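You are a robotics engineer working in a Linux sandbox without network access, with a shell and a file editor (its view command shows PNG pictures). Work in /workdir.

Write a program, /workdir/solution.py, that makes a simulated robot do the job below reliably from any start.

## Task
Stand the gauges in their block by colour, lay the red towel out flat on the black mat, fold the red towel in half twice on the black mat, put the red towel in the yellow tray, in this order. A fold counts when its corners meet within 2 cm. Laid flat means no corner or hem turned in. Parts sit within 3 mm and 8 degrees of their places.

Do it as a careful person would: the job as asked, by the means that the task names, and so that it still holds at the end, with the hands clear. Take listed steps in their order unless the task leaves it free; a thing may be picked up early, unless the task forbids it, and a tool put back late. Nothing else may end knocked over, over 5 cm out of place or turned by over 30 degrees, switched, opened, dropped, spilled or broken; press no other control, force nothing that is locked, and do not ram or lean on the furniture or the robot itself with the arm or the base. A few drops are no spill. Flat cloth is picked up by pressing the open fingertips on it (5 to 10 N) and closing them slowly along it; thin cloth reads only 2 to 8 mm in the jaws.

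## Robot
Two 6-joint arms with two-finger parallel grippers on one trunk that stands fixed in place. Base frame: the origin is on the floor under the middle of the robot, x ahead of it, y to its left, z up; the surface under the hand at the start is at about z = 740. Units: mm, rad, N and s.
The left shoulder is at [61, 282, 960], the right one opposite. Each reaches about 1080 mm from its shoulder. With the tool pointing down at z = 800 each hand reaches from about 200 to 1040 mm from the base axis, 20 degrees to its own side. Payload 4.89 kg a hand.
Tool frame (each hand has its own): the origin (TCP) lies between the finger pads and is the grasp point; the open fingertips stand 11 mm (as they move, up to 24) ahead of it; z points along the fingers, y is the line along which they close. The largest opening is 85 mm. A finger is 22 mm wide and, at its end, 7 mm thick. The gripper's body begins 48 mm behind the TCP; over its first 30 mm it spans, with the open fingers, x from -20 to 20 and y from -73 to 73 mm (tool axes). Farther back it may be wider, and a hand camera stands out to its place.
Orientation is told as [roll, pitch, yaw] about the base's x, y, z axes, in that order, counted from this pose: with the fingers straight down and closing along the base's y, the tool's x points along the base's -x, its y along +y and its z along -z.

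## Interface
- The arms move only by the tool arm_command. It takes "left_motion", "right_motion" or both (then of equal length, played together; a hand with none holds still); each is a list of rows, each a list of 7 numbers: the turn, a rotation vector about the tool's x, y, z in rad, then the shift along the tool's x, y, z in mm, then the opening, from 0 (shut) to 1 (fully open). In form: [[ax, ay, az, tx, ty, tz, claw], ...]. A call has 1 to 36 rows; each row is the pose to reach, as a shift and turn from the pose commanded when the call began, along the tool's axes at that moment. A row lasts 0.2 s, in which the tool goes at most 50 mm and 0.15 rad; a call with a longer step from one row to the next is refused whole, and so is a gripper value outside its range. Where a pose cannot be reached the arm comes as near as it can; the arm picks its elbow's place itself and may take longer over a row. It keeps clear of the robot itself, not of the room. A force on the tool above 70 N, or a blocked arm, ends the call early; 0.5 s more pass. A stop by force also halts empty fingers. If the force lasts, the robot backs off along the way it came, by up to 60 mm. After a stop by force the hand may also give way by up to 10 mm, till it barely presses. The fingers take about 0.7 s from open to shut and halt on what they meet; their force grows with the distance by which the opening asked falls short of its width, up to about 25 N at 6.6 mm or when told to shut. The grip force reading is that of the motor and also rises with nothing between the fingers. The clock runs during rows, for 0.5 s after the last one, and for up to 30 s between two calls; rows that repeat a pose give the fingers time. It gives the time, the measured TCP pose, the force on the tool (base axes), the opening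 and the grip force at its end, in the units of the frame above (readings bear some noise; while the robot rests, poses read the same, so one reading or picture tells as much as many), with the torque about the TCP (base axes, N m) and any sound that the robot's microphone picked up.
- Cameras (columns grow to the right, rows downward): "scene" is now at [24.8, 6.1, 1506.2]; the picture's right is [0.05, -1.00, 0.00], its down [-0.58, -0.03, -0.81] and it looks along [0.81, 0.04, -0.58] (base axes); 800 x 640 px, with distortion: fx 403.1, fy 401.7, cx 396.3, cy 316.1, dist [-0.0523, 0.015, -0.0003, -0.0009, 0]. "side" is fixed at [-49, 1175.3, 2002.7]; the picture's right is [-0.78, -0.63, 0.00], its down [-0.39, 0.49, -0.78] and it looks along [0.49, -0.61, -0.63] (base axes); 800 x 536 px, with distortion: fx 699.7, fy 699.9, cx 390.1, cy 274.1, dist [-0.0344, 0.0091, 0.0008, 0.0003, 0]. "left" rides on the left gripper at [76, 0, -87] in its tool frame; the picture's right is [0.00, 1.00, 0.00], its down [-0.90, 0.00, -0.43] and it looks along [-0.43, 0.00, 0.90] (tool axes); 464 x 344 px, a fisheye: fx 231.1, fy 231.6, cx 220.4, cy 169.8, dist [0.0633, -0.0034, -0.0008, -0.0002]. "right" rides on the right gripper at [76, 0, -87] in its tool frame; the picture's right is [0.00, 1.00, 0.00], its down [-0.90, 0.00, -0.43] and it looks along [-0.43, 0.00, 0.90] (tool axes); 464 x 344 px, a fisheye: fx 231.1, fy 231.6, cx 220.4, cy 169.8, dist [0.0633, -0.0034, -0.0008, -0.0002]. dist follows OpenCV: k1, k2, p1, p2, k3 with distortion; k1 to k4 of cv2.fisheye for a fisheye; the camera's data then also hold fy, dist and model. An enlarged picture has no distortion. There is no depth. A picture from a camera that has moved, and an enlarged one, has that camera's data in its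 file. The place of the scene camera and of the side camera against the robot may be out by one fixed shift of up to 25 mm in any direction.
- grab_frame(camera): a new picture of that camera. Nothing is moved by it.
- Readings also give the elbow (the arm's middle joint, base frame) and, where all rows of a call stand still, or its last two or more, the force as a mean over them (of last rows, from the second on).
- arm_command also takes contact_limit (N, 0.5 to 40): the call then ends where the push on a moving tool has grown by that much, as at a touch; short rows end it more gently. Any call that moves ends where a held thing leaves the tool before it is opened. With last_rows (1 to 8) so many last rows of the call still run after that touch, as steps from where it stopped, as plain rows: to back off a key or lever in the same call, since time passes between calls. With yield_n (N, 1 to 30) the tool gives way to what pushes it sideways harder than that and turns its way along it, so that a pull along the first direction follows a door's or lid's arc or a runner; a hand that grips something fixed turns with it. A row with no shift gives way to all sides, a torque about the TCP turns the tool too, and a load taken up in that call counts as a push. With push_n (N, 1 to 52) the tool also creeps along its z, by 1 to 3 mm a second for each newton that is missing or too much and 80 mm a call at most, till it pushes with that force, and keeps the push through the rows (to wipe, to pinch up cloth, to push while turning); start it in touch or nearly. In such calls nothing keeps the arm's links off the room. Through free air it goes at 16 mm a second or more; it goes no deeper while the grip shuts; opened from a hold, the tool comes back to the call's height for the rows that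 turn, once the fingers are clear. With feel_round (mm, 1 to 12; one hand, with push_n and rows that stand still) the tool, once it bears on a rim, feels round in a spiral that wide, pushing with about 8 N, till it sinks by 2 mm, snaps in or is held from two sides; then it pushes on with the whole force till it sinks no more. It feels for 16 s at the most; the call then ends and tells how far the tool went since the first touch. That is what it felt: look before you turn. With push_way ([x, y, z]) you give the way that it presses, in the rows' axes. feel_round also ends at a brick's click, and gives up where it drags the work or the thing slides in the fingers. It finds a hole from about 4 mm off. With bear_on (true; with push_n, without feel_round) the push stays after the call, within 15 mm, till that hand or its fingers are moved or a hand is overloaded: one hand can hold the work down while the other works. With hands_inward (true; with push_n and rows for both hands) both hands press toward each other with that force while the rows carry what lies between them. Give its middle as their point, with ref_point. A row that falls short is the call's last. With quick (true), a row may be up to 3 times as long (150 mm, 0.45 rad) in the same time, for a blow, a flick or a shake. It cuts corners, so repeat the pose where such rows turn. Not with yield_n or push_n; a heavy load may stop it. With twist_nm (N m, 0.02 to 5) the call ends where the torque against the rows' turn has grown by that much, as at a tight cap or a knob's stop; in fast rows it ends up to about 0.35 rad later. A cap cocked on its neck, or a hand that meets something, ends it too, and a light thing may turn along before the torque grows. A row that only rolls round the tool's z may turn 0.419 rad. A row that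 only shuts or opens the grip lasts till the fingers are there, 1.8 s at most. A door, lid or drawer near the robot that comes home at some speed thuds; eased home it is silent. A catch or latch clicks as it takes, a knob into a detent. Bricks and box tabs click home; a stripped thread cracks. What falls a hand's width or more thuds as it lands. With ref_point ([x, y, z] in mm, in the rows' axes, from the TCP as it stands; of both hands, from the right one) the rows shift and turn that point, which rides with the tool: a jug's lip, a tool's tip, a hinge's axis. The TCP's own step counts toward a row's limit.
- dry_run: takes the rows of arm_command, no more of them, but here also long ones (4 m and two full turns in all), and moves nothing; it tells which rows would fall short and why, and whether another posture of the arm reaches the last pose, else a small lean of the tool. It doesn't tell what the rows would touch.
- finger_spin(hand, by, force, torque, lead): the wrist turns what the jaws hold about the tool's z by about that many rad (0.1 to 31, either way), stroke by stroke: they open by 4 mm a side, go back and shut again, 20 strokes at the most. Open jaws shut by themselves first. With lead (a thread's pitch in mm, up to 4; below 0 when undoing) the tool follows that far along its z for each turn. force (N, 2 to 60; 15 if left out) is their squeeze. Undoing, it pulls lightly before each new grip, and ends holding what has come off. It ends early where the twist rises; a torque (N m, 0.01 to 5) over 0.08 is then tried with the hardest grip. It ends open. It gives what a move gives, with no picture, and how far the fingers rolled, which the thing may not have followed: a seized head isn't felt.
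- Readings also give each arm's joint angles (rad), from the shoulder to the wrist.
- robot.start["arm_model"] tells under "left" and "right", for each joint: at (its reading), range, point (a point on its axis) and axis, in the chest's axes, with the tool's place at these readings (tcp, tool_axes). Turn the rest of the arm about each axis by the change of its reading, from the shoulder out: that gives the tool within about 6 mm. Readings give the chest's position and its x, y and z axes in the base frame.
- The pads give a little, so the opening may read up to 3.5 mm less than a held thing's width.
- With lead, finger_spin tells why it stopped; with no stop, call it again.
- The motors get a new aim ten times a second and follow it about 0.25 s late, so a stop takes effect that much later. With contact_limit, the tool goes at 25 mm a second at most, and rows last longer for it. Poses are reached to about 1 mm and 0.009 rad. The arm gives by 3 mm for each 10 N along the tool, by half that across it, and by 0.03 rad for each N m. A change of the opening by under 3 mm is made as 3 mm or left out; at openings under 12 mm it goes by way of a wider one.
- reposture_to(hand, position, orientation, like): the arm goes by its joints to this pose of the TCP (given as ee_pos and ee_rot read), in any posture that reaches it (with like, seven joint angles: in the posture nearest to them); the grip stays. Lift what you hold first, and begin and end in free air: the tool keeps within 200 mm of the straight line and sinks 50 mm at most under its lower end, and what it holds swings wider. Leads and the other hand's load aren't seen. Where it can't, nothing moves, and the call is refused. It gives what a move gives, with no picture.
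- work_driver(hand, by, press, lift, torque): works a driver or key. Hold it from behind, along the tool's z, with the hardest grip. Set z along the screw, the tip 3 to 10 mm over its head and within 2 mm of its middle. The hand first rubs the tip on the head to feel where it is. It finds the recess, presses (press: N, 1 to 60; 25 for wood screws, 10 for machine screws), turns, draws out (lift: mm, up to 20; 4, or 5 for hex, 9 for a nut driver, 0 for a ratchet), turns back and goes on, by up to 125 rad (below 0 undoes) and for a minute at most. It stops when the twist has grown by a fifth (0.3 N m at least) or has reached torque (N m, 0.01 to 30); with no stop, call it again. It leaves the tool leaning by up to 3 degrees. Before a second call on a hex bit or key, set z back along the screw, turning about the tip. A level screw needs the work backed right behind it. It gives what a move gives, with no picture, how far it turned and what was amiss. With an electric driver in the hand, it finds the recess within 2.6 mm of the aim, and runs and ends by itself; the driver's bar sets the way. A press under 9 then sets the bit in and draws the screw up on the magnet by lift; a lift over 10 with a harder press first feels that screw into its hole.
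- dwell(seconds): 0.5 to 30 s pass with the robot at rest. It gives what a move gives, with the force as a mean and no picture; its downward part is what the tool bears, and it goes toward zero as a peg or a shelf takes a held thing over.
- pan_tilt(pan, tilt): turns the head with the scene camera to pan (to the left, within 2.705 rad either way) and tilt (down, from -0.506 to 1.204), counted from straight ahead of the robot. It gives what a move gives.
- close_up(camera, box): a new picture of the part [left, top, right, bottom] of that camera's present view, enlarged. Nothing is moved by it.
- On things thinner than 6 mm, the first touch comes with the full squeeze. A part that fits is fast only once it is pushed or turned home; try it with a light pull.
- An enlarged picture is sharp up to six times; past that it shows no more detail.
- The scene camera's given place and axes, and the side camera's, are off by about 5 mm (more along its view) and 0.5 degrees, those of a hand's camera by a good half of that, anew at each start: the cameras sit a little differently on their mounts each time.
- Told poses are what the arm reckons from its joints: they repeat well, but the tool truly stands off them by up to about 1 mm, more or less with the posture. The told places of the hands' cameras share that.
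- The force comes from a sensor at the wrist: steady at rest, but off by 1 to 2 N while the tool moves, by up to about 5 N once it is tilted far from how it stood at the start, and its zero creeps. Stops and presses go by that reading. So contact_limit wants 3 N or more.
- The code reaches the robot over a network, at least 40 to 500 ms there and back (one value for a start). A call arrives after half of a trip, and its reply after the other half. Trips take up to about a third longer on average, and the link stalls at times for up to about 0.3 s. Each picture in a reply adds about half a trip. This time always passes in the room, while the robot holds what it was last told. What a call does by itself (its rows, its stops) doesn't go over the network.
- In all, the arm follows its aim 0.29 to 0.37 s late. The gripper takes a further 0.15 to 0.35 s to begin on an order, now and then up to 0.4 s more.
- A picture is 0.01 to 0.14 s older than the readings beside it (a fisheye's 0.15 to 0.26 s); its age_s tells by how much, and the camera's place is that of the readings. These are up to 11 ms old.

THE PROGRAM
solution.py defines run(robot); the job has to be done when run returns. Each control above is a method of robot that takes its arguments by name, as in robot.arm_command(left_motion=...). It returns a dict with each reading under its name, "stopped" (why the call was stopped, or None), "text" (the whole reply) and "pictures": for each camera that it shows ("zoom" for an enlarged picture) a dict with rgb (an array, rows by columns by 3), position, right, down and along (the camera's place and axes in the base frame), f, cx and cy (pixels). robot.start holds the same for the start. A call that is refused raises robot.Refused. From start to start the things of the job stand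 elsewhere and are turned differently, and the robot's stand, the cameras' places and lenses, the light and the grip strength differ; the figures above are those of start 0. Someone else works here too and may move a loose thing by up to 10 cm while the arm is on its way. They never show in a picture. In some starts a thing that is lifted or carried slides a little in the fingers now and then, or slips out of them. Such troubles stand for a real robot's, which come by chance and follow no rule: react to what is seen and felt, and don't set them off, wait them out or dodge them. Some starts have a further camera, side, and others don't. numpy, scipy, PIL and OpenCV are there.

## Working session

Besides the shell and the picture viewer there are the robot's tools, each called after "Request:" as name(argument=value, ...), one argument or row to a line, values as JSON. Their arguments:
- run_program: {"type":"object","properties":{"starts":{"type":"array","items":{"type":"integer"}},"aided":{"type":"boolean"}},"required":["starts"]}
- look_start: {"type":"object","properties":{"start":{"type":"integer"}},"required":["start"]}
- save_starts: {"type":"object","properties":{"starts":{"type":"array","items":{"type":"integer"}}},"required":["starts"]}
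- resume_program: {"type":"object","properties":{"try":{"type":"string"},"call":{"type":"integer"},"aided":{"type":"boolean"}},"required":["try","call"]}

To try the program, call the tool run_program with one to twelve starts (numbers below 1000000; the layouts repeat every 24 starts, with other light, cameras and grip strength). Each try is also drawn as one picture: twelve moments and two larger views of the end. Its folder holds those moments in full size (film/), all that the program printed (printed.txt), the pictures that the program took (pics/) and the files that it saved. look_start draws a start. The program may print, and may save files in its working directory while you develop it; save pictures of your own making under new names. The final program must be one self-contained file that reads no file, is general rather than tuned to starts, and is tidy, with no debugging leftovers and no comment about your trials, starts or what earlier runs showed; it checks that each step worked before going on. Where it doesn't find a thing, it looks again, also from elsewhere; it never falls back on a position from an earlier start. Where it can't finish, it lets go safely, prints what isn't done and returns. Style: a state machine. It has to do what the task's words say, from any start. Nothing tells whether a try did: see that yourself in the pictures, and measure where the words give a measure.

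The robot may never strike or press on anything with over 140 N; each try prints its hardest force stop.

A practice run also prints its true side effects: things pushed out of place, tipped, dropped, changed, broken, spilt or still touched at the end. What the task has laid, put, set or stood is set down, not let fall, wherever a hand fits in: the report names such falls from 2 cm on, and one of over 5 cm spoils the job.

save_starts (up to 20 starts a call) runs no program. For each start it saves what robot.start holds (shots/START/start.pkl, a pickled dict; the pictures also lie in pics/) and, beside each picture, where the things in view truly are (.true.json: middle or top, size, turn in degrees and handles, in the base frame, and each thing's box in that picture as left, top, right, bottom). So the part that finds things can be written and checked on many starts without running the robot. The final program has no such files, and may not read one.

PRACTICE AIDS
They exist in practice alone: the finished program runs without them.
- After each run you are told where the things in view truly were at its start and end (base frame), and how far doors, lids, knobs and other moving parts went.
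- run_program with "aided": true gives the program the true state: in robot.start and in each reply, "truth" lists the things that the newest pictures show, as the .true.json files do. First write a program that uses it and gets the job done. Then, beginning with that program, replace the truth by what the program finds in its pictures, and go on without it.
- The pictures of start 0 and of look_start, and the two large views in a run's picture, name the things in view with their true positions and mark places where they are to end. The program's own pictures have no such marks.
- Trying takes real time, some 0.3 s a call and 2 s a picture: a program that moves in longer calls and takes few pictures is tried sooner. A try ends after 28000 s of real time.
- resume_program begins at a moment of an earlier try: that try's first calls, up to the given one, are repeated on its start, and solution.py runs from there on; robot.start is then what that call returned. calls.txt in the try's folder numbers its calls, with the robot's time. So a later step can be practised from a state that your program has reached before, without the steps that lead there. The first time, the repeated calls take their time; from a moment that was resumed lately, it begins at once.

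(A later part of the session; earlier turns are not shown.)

View /tmp/flat.png

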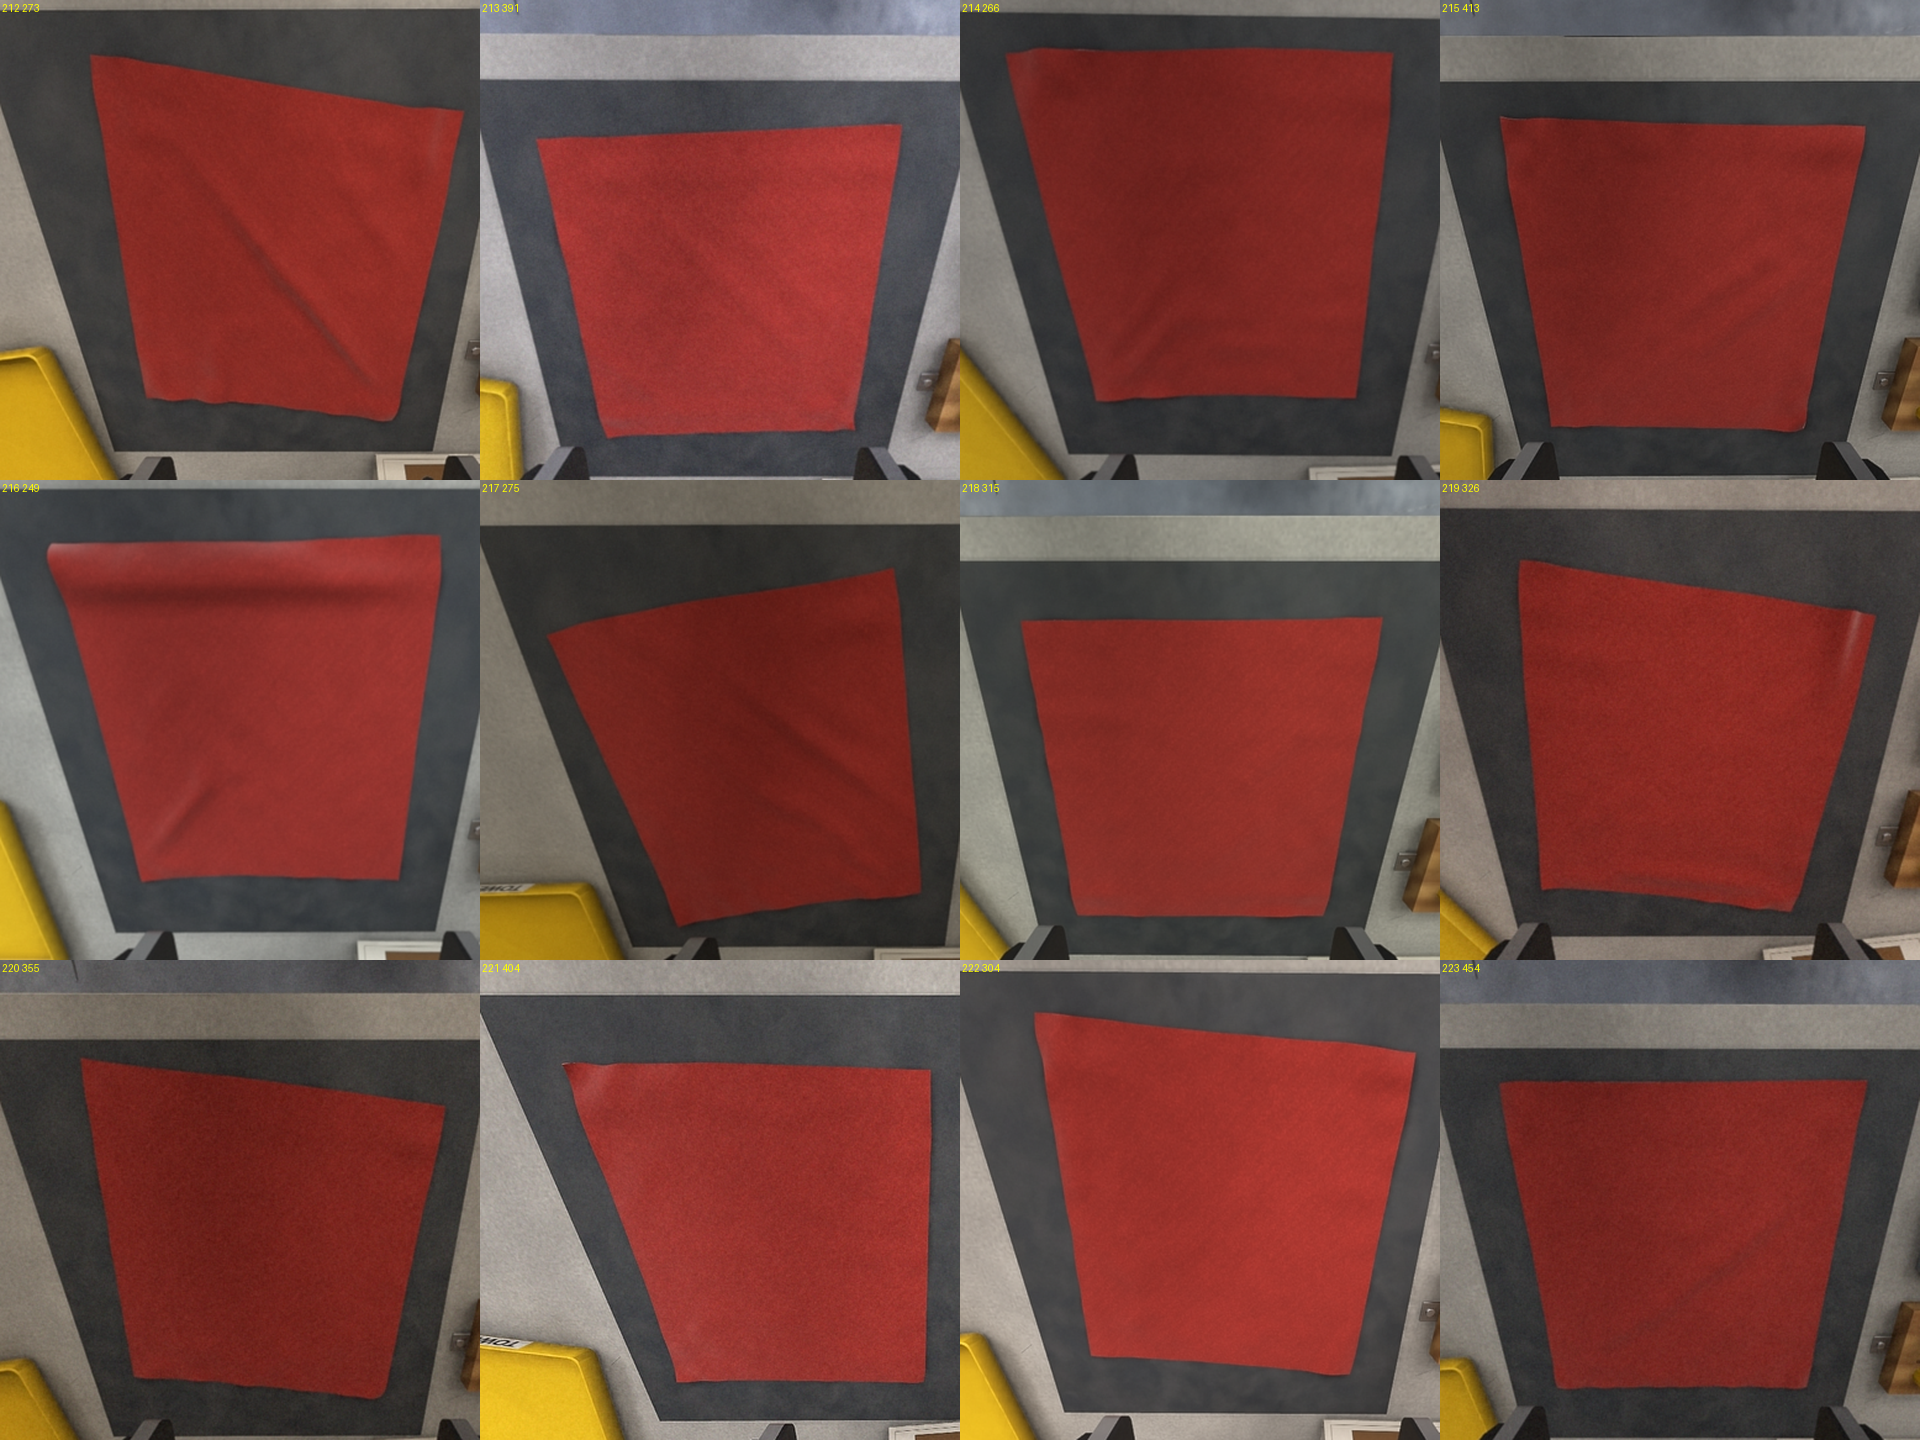

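View /tmp/pack.png

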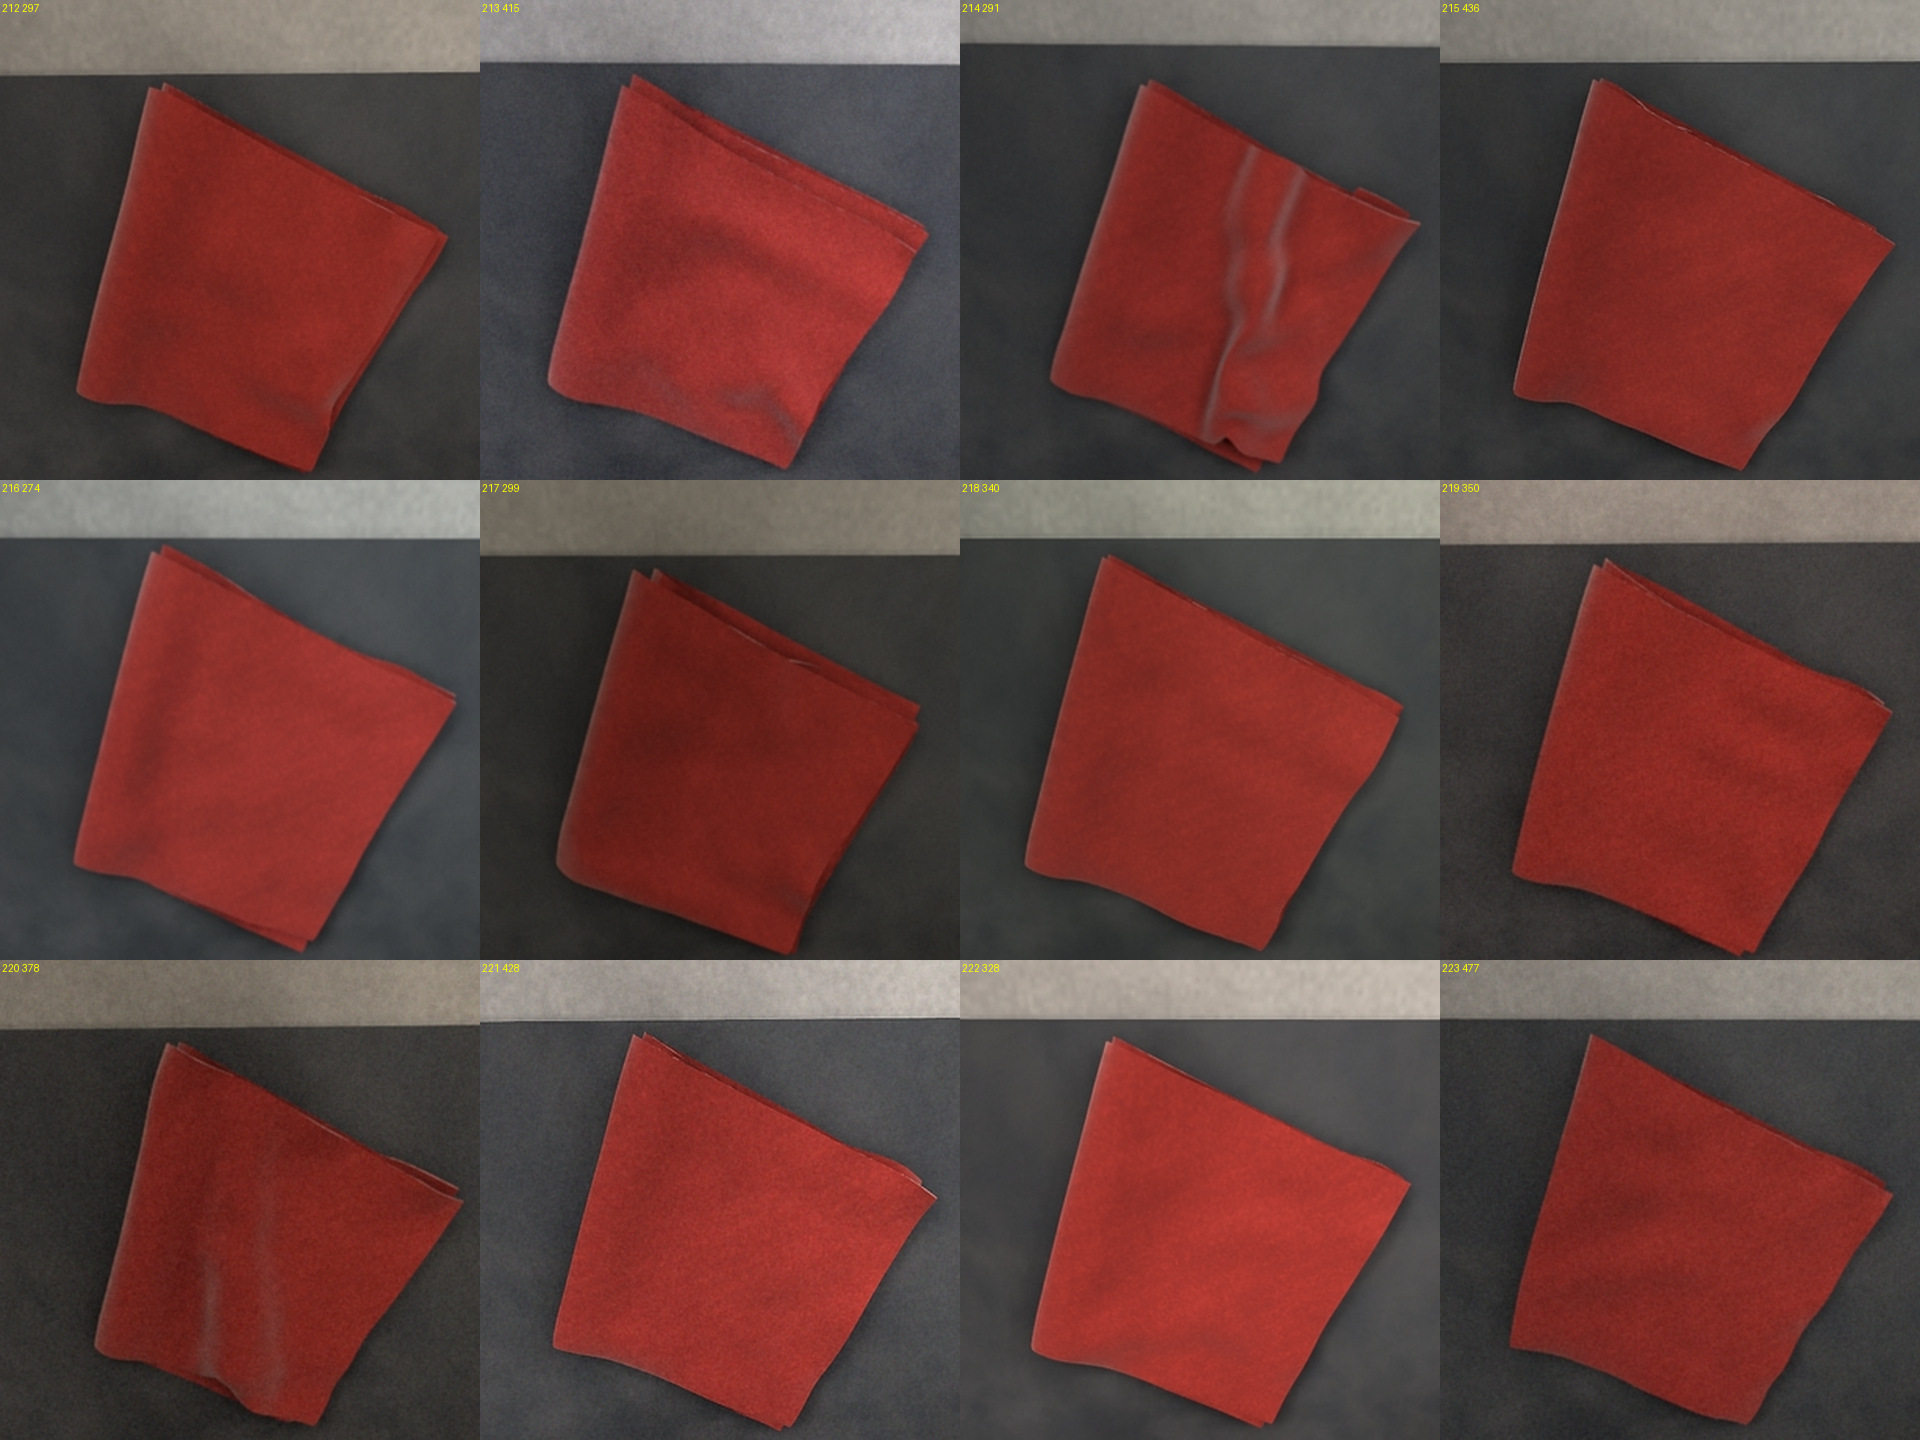

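```bash
cd /workdir; python3 - <<'E'
from PIL import Image
import numpy as np
def c(f,box,s):
    p=Image.open(f).convert('RGB'); w,h=p.size
    p=p.crop([int(box[0]*w),int(box[1]*h),int(box[2]*w),int(box[3]*h)]).resize(s,Image.LANCZOS)
    a=np.asarray(p).astype(float); a=255*(a/255)**0.7
    return Image.fromarray(a.astype('uint8'))
im=Image.new('RGB',(1600,1200))
im.paste(c('runs/051_start216/pics/242_zoom.png',(0.1,0.15,0.95,0.5),(1000,400)),(0,0))
im.paste(c('runs/051_start216/pics/249_zoom.png',(0.1,0.1,0.95,0.45),(1000,400)),(0,400))
im.paste(c('runs/051_start216/pics/261_zoom.png',(0.0,0.3,0.85,0.65),(1000,400)),(0,800))
im.paste(c('runs/051_start212/pics/273_zoom.png',(0.62,0.68,0.87,0.88),(600,480)),(1000,0))
im.paste(c('runs/051_start220/pics/355_zoom.png',(0.62,0.7,0.87,0.9),(600,480)),(1000,500))
im.save('/tmp/d.png')
print(Image.open('runs/051_start216/pics/249_zoom.png').size)
E
cat runs/051_start216/pics/249_zoom.json; sed -n 195,225p runs/051_start216/calls.txt; ls runs/051_start216/film; grep -n "def \|^class " solution.py | sed -n 95,175p
```

```text
(464, 464)
{"position": [756.4, 75.6, 1146.1], "right": [0.0042, 1.0, 0.0016], "down": [0.8772, -0.0045, 0.4802], "along": [0.4802, -0.0006, -0.8772], "f": 296.1, "cx": 289.0, "cy": 357.6, "age_s": 0.173}195 417.5 s arm_command
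196 421.2 s arm_command
197 421.3 s close_up
198 429.2 s arm_command
199 432.6 s arm_command
200 434.4 s arm_command
201 437.5 s arm_command
202 441.5 s arm_command
203 441.6 s close_up
204 446.7 s arm_command
205 451.9 s arm_command
206 453.5 s arm_command
207 457.7 s arm_command
208 460.4 s arm_command
209 460.5 s close_up
210 464.4 s arm_command
211 464.5 s close_up
212 469.1 s arm_command
213 480.1 s arm_command
214 482.2 s arm_command
215 484.4 s arm_command
216 490.9 s arm_command
217 494.1 s arm_command
218 495.9 s arm_command
219 500.5 s arm_command
220 500.6 s close_up
221 508.6 s arm_command
222 510.6 s arm_command
223 514.6 s arm_command
224 522.0 s arm_command
225 524.8 s arm_command
00_0s.png
01_17s.png
02_48s.png
03_73s.png
04_97s.png
05_138s.png
06_174s.png
07_257s.png
08_318s.png
09_388s.png
10_536s.png
11_589s.png
862:    def find_stand(self, views, low, high):
869:    def locate(self, colour, views, near):
878:    def clearance(self, points, ignore=None):
885:    def room(self, place, axes, opening, exit_way, ignore, load=None):
898:    def upright_grasps(self, gauge):
908:    def tilted_grasps(self, gauge):
923:    def reach_down(self, spot, gauge, axes, width=20.0):
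929:    def shifting_grasps(self, gauge):
944:    def best_grasp(self, gauge, candidates, usable=lambda grasp: True):
954:    def best_yaw(self, grasp, hole):
966:    def best_rest(self, grasp):
976:    def plan(self, gauge):
989:    def choose(self):
991:        def rank(gauge):
1006:    def holds(self):
1009:    def carry(self, place, axes):
1016:    def pick(self, gauge):
1061:    def release(self, opening, exit_way=UP):
1066:    def insert(self, held, hole, yaw, slack):
1072:        def depth():
1085:    def seat(self, held):
1098:    def finish(self, held, hole, depth):
1109:    def raise_up(self, held):
1117:    def shift(self, held):
1138:    def handle(self, gauge):
1155:class Outline:
1158:    def __init__(self, view, colour, low, high, z=MAT_TOP + 1):
1185:    def at(self, index):
1188:    def nearest(self, point):
1191:    def line(self, first, last):
1199:    def corners(self):
1207:    def roughness(self, point, radius=75.0):
1214:class Corner:
1217:    def __init__(self, outline, index):
1228:class Quad:
1234:    def __init__(self, outline):
1257:    def side(self, k):
1266:    def missing(self):
1276:def find_mat(view, low, high):
1291:def find_table_edge(view, mat):
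1302:def hanging_area(view, top):
1308:class Tray:
1311:    def __init__(self, outline):
1318:    def has_moved(self, outline):
1322:    def spread(self, points):
1326:    def distance(self, points):
1342:def bearing_of(hand, spot):
1346:def fingertips_at(hand, spot, yaw, opening=0.0, level=False):
1358:def wrist_gap(grips):
1364:class ClothHands:
1367:    def __init__(self, rig):
1374:    def has_room(self, place, axes, opening):
1379:    def overhead(self, hand, centre, half):
1388:    def watch(self, hand, centre, half):
1399:    def holds(self, hand):
1402:    def tips(self, hand):
1406:    def hover(self, poses, height=5.0):
1419:    def press(self, paths, force=PRESS, step=4.0, stay=False):
1428:    def gather(self, hands):
1443:    def pinch(self, grips, height=5.0):
1450:    def corner_grip(self, hand, corner, size, body=1):
1466:    def carry(self, poses):
1484:    def move_tips(self, routes, step=30.0, settle=0):
1489:    def release(self, *hands, opening=FULL_OPEN):
1496:    def rub(self, strokes, brush=False):
1535:class TowelWork(ClothHands):
1538:    def __init__(self, rig):
1546:    def find_mat(self):
1553:    def find_tray(self):
1557:    def measure_tray(self, outline):
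1560:    def find_towel(self):
1567:    def watch_mat(self, centre, half=205):
1573:    def caught(self, success):
1578:    def trail(self, corners):
1595:    def take_corner(self, outline):
1605:    def next_corner(self, outline, trailing=None):
1609:        def doubt(corner):
1617:    def swing_out(self, outline, tail):
1636:    def sweep(self, span, y, course, step=25.0):
1641:    def open_up(self, outline):
1655:    def best_hem(self, outline, sideways=False):
```

View /tmp/d.png

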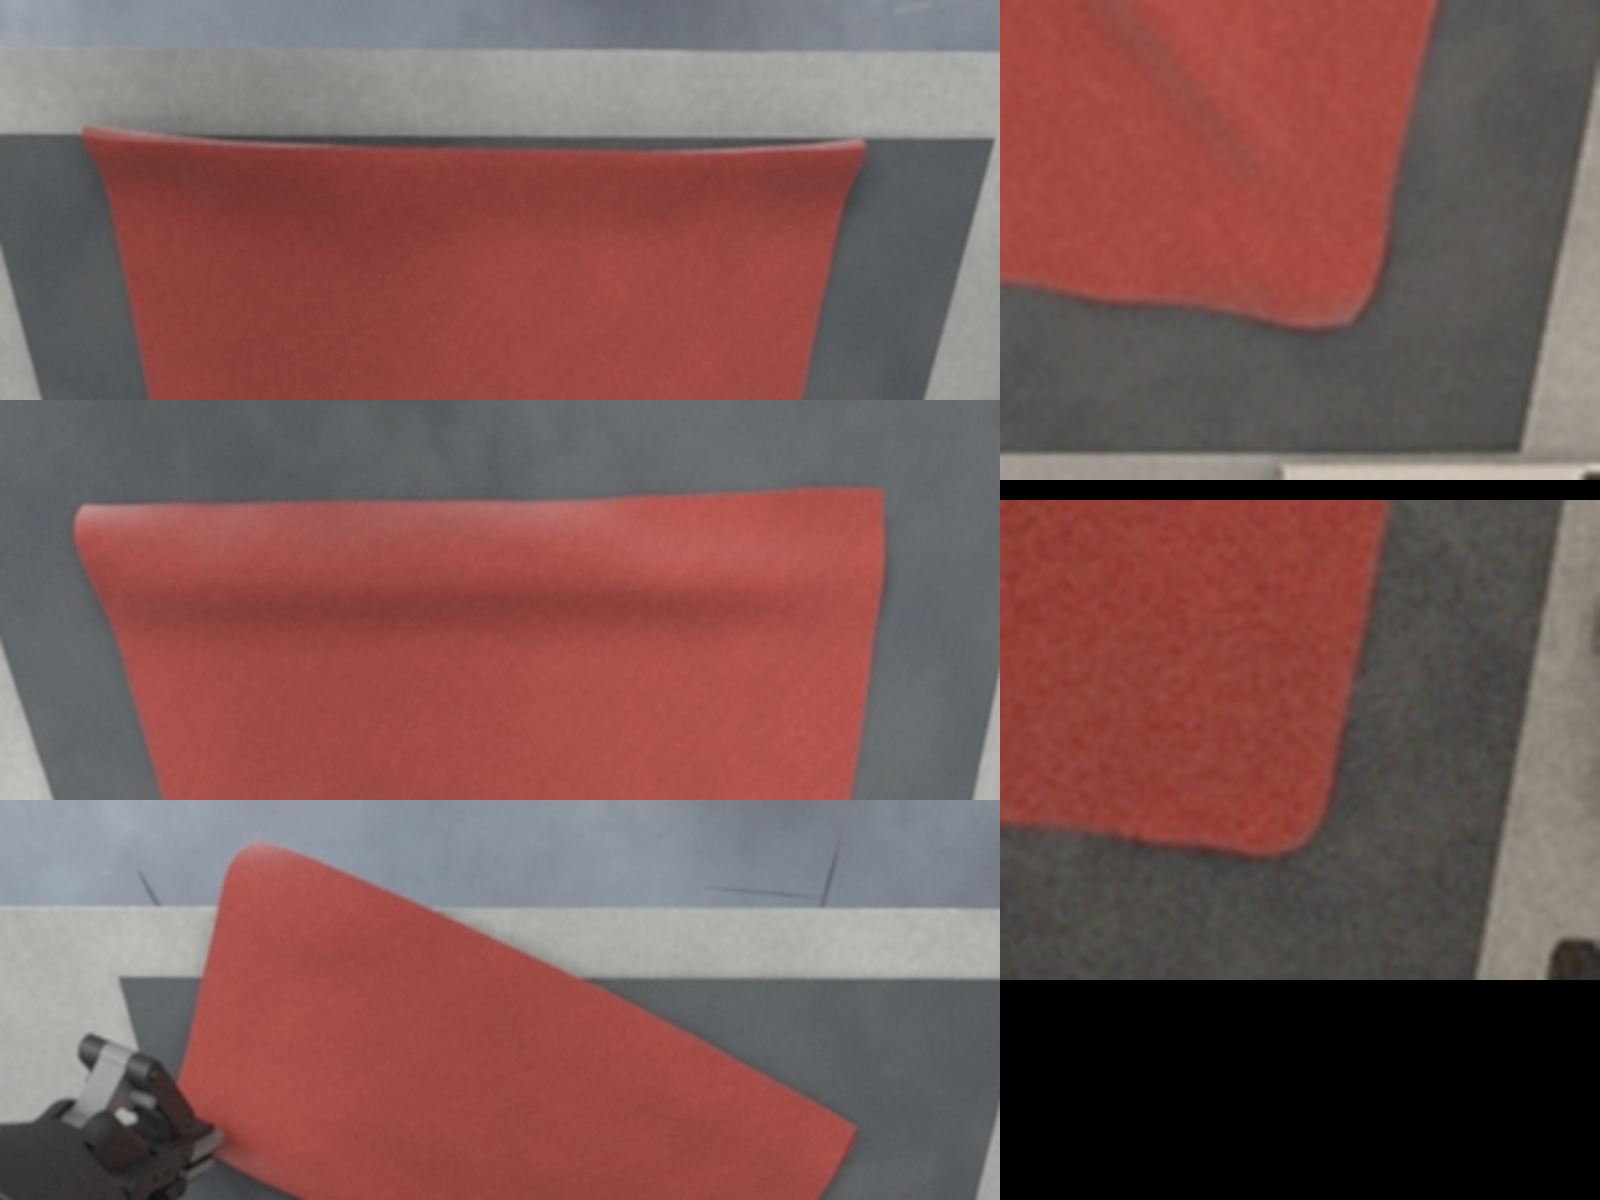

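```bash
cd /workdir; sed -n 1155,1275p solution.py; grep -n "class View" -A45 solution.py | head -90
```

```text
class Outline:
    """The largest patch of a colour on a level: a closed line of points 1 mm apart, anticlockwise."""

    def __init__(self, view, colour, low, high, z=MAT_TOP + 1):
        self.grid = level_grid(low, high, 1.0, z)
        patch = (view.read(view.likeness(colour), self.grid) > 0.5).astype(np.uint8)
        patch = cv2.morphologyEx(patch, cv2.MORPH_CLOSE, np.ones((3, 3), np.uint8))
        patch = cv2.morphologyEx(patch, cv2.MORPH_OPEN, np.ones((3, 3), np.uint8))
        lines = cv2.findContours(patch, cv2.RETR_EXTERNAL, cv2.CHAIN_APPROX_NONE)[0]
        line = max(lines, key=cv2.contourArea, default=None)
        if line is None or cv2.contourArea(line) < 3000:
            raise Retry(f"no {colour} patch is in sight")
        self.mask = cv2.drawContours(np.zeros_like(patch), [line], -1, 1, -1)
        self.area = float(self.mask.sum())
        self.middle = self.grid[self.mask > 0].mean(0)
        self.shade = view.read(np.log(view.rgb.sum(2) + 20.0).astype(np.float32), self.grid)
        points = ndimage.gaussian_filter1d(line[:, 0, ::-1] + np.array(low, float), 1.0, axis=0, mode="wrap")
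        if cv2.contourArea(points.astype(np.float32), True) < 0:
            points = points[::-1]
        run = vec(0, np.cumsum(norm(np.diff(points, axis=0))))
        marks = np.arange(0, run[-1], 1.0)
        self.points = np.c_[np.interp(marks, run, points[:, 0]), np.interp(marks, run, points[:, 1]),
                            np.full(len(marks), z)]
        index = np.arange(len(marks))
        self.normals = unit(np.cross(self.at(index + 7) - self.at(index - 7), UP))
        beyond = self.points + self.normals * 3
        hidden = (view.read(view.fingers, beyond, 1.0) > 0.5) | np.any(
            (beyond[:, :2] < low) | (beyond[:, :2] > high), axis=1)
        self.whole = hidden.sum() < 5

    def at(self, index):
        return self.points[np.asarray(index, int) % len(self.points)]

    def nearest(self, point):
        return self.points[norm(self.points - point).argmin()]

    def line(self, first, last):
        """A straight line through a stretch: a point, its direction from first to last, and the worst miss."""
        points = self.at(np.linspace(first, last, 24))
        centre = points.mean(0)
        along = np.linalg.svd(points - centre)[2][0]
        along = along * np.sign(along @ (points[-1] - points[0]))
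        return centre, along, norm(np.cross(points - centre, along)).max()

    def corners(self):
        """The places where the line turns outwards."""
        index = np.arange(len(self.points))
        before, after = self.points - self.at(index - 22), self.at(index + 22) - self.points
        bend = np.arctan2(np.cross(before, after)[:, 2], np.sum(before * after, 1))
        peaks = (bend > min(0.6, 0.9 * bend.max())) & (bend == ndimage.maximum_filter1d(bend, 31, mode="wrap"))
        return [Corner(self, i) for i in index[peaks]]

    def roughness(self, point, radius=75.0):
        """How much folds and ridges mottle the cloth round a point."""
        slope = ndimage.gaussian_gradient_magnitude(self.shade, 1.0)
        inner = (cv2.erode(self.mask, np.ones((9, 9), np.uint8)) > 0) & (norm(self.grid - point) < radius)
        return float(np.sqrt(np.mean(slope[inner] ** 2))) if inner.any() else 1.0


class Corner:
    """A corner of an outline; its flaw tells how far it is from a clean, square one."""

    def __init__(self, outline, index):
        fits = [outline.line(index + sense * 7, index + sense * 42) for sense in (1, -1)]
        (p, a, _), (q, b, _) = fits
        self.index, self.sides = index, np.array([a, b])
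        self.inward = unit(a + b)
        meet = p + a * np.cross(q - p, b)[2] / max(np.cross(a, b)[2], 0.2)
        blunt = norm(meet - outline.at(index))
        self.place = meet if blunt < 6 else outline.at(index)
        self.flaw = abs(np.arcsin(np.clip(a @ b, -1, 1))) / 0.25 + max(f[2] for f in fits) / 3 + blunt / 7


class Quad:
    """Straight lines through the far, left, near and right side of an outline.

    Corner k is where side k meets the next one.
    """

    def __init__(self, outline):
        self.outline = outline
        self.yaw = np.angle(np.sum((outline.normals[:, 0] + 1j * outline.normals[:, 1]) ** 4)) / 4
        offsets = outline.points - outline.middle
        lines = []
        for k in range(4):
            out, along = way(self.yaw + k * np.pi / 2), way(self.yaw + (k + 1) * np.pi / 2)
            depth = offsets @ out
            on = (outline.normals @ out > 0.9) & (depth > depth.max() - 35)
            slopes, fit = np.c_[np.ones(on.sum()), offsets[on] @ along], np.zeros(2)
            weights = np.ones(on.sum())
            for _ in range(6):
                fit = solve_robustly(slopes, depth[on] - depth.max(), weights, 50.0, [0.1, 3e3])[0]
                weights = 0.02 + ramp(depth[on] - depth.max() - slopes @ fit, -4, -1)
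            lines.append(vec((out - along * fit[1])[:2], depth.max() + fit[0]))
        pairs = [np.array([lines[k], lines[(k + 1) % 4]]) for k in range(4)]
        self.corners = np.array([outline.middle + vec(np.linalg.solve(p[:, :2], p[:, 2]), 0) for p in pairs])
        self.centre = self.corners.mean(0)
        self.lengths = norm(self.corners - np.roll(self.corners, 1, axis=0))
        self.gaps = self.corners - [outline.nearest(corner) for corner in self.corners]
        polygon = self.corners[:, :2].astype(np.float32)
        self.bulge = max(abs(cv2.pointPolygonTest(polygon, tuple(p[:2]), True)) for p in outline.points[::4])

    def side(self, k):
        """The middle of a side, on the outline itself, and the side's outward direction."""
        first, last = self.corners[k - 1], self.corners[k]
        along, middle = unit(last - first), (first + last) / 2
        out = np.cross(along, UP)
        offsets = self.outline.points - middle
        near = (abs(offsets @ along) < 30) & (abs(offsets @ out) < 40)
        return middle + out * (np.median(offsets[near] @ out) if near.any() else 0.0), out

    def missing(self):
        """For each corner, the way from the cloth to where that corner of the open towel belongs."""
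        ways = self.gaps.copy()
        rough = [self.outline.roughness(corner) for corner in self.corners]
        for k in range(4):
            end, other = (k, k - 1) if rough[k] > rough[k - 1] else (k - 1, k)
            ways[end] += unit(self.corners[end] - self.corners[other]) * max(0.0, TOWEL_SIDE - self.lengths[k])
        return ways
```

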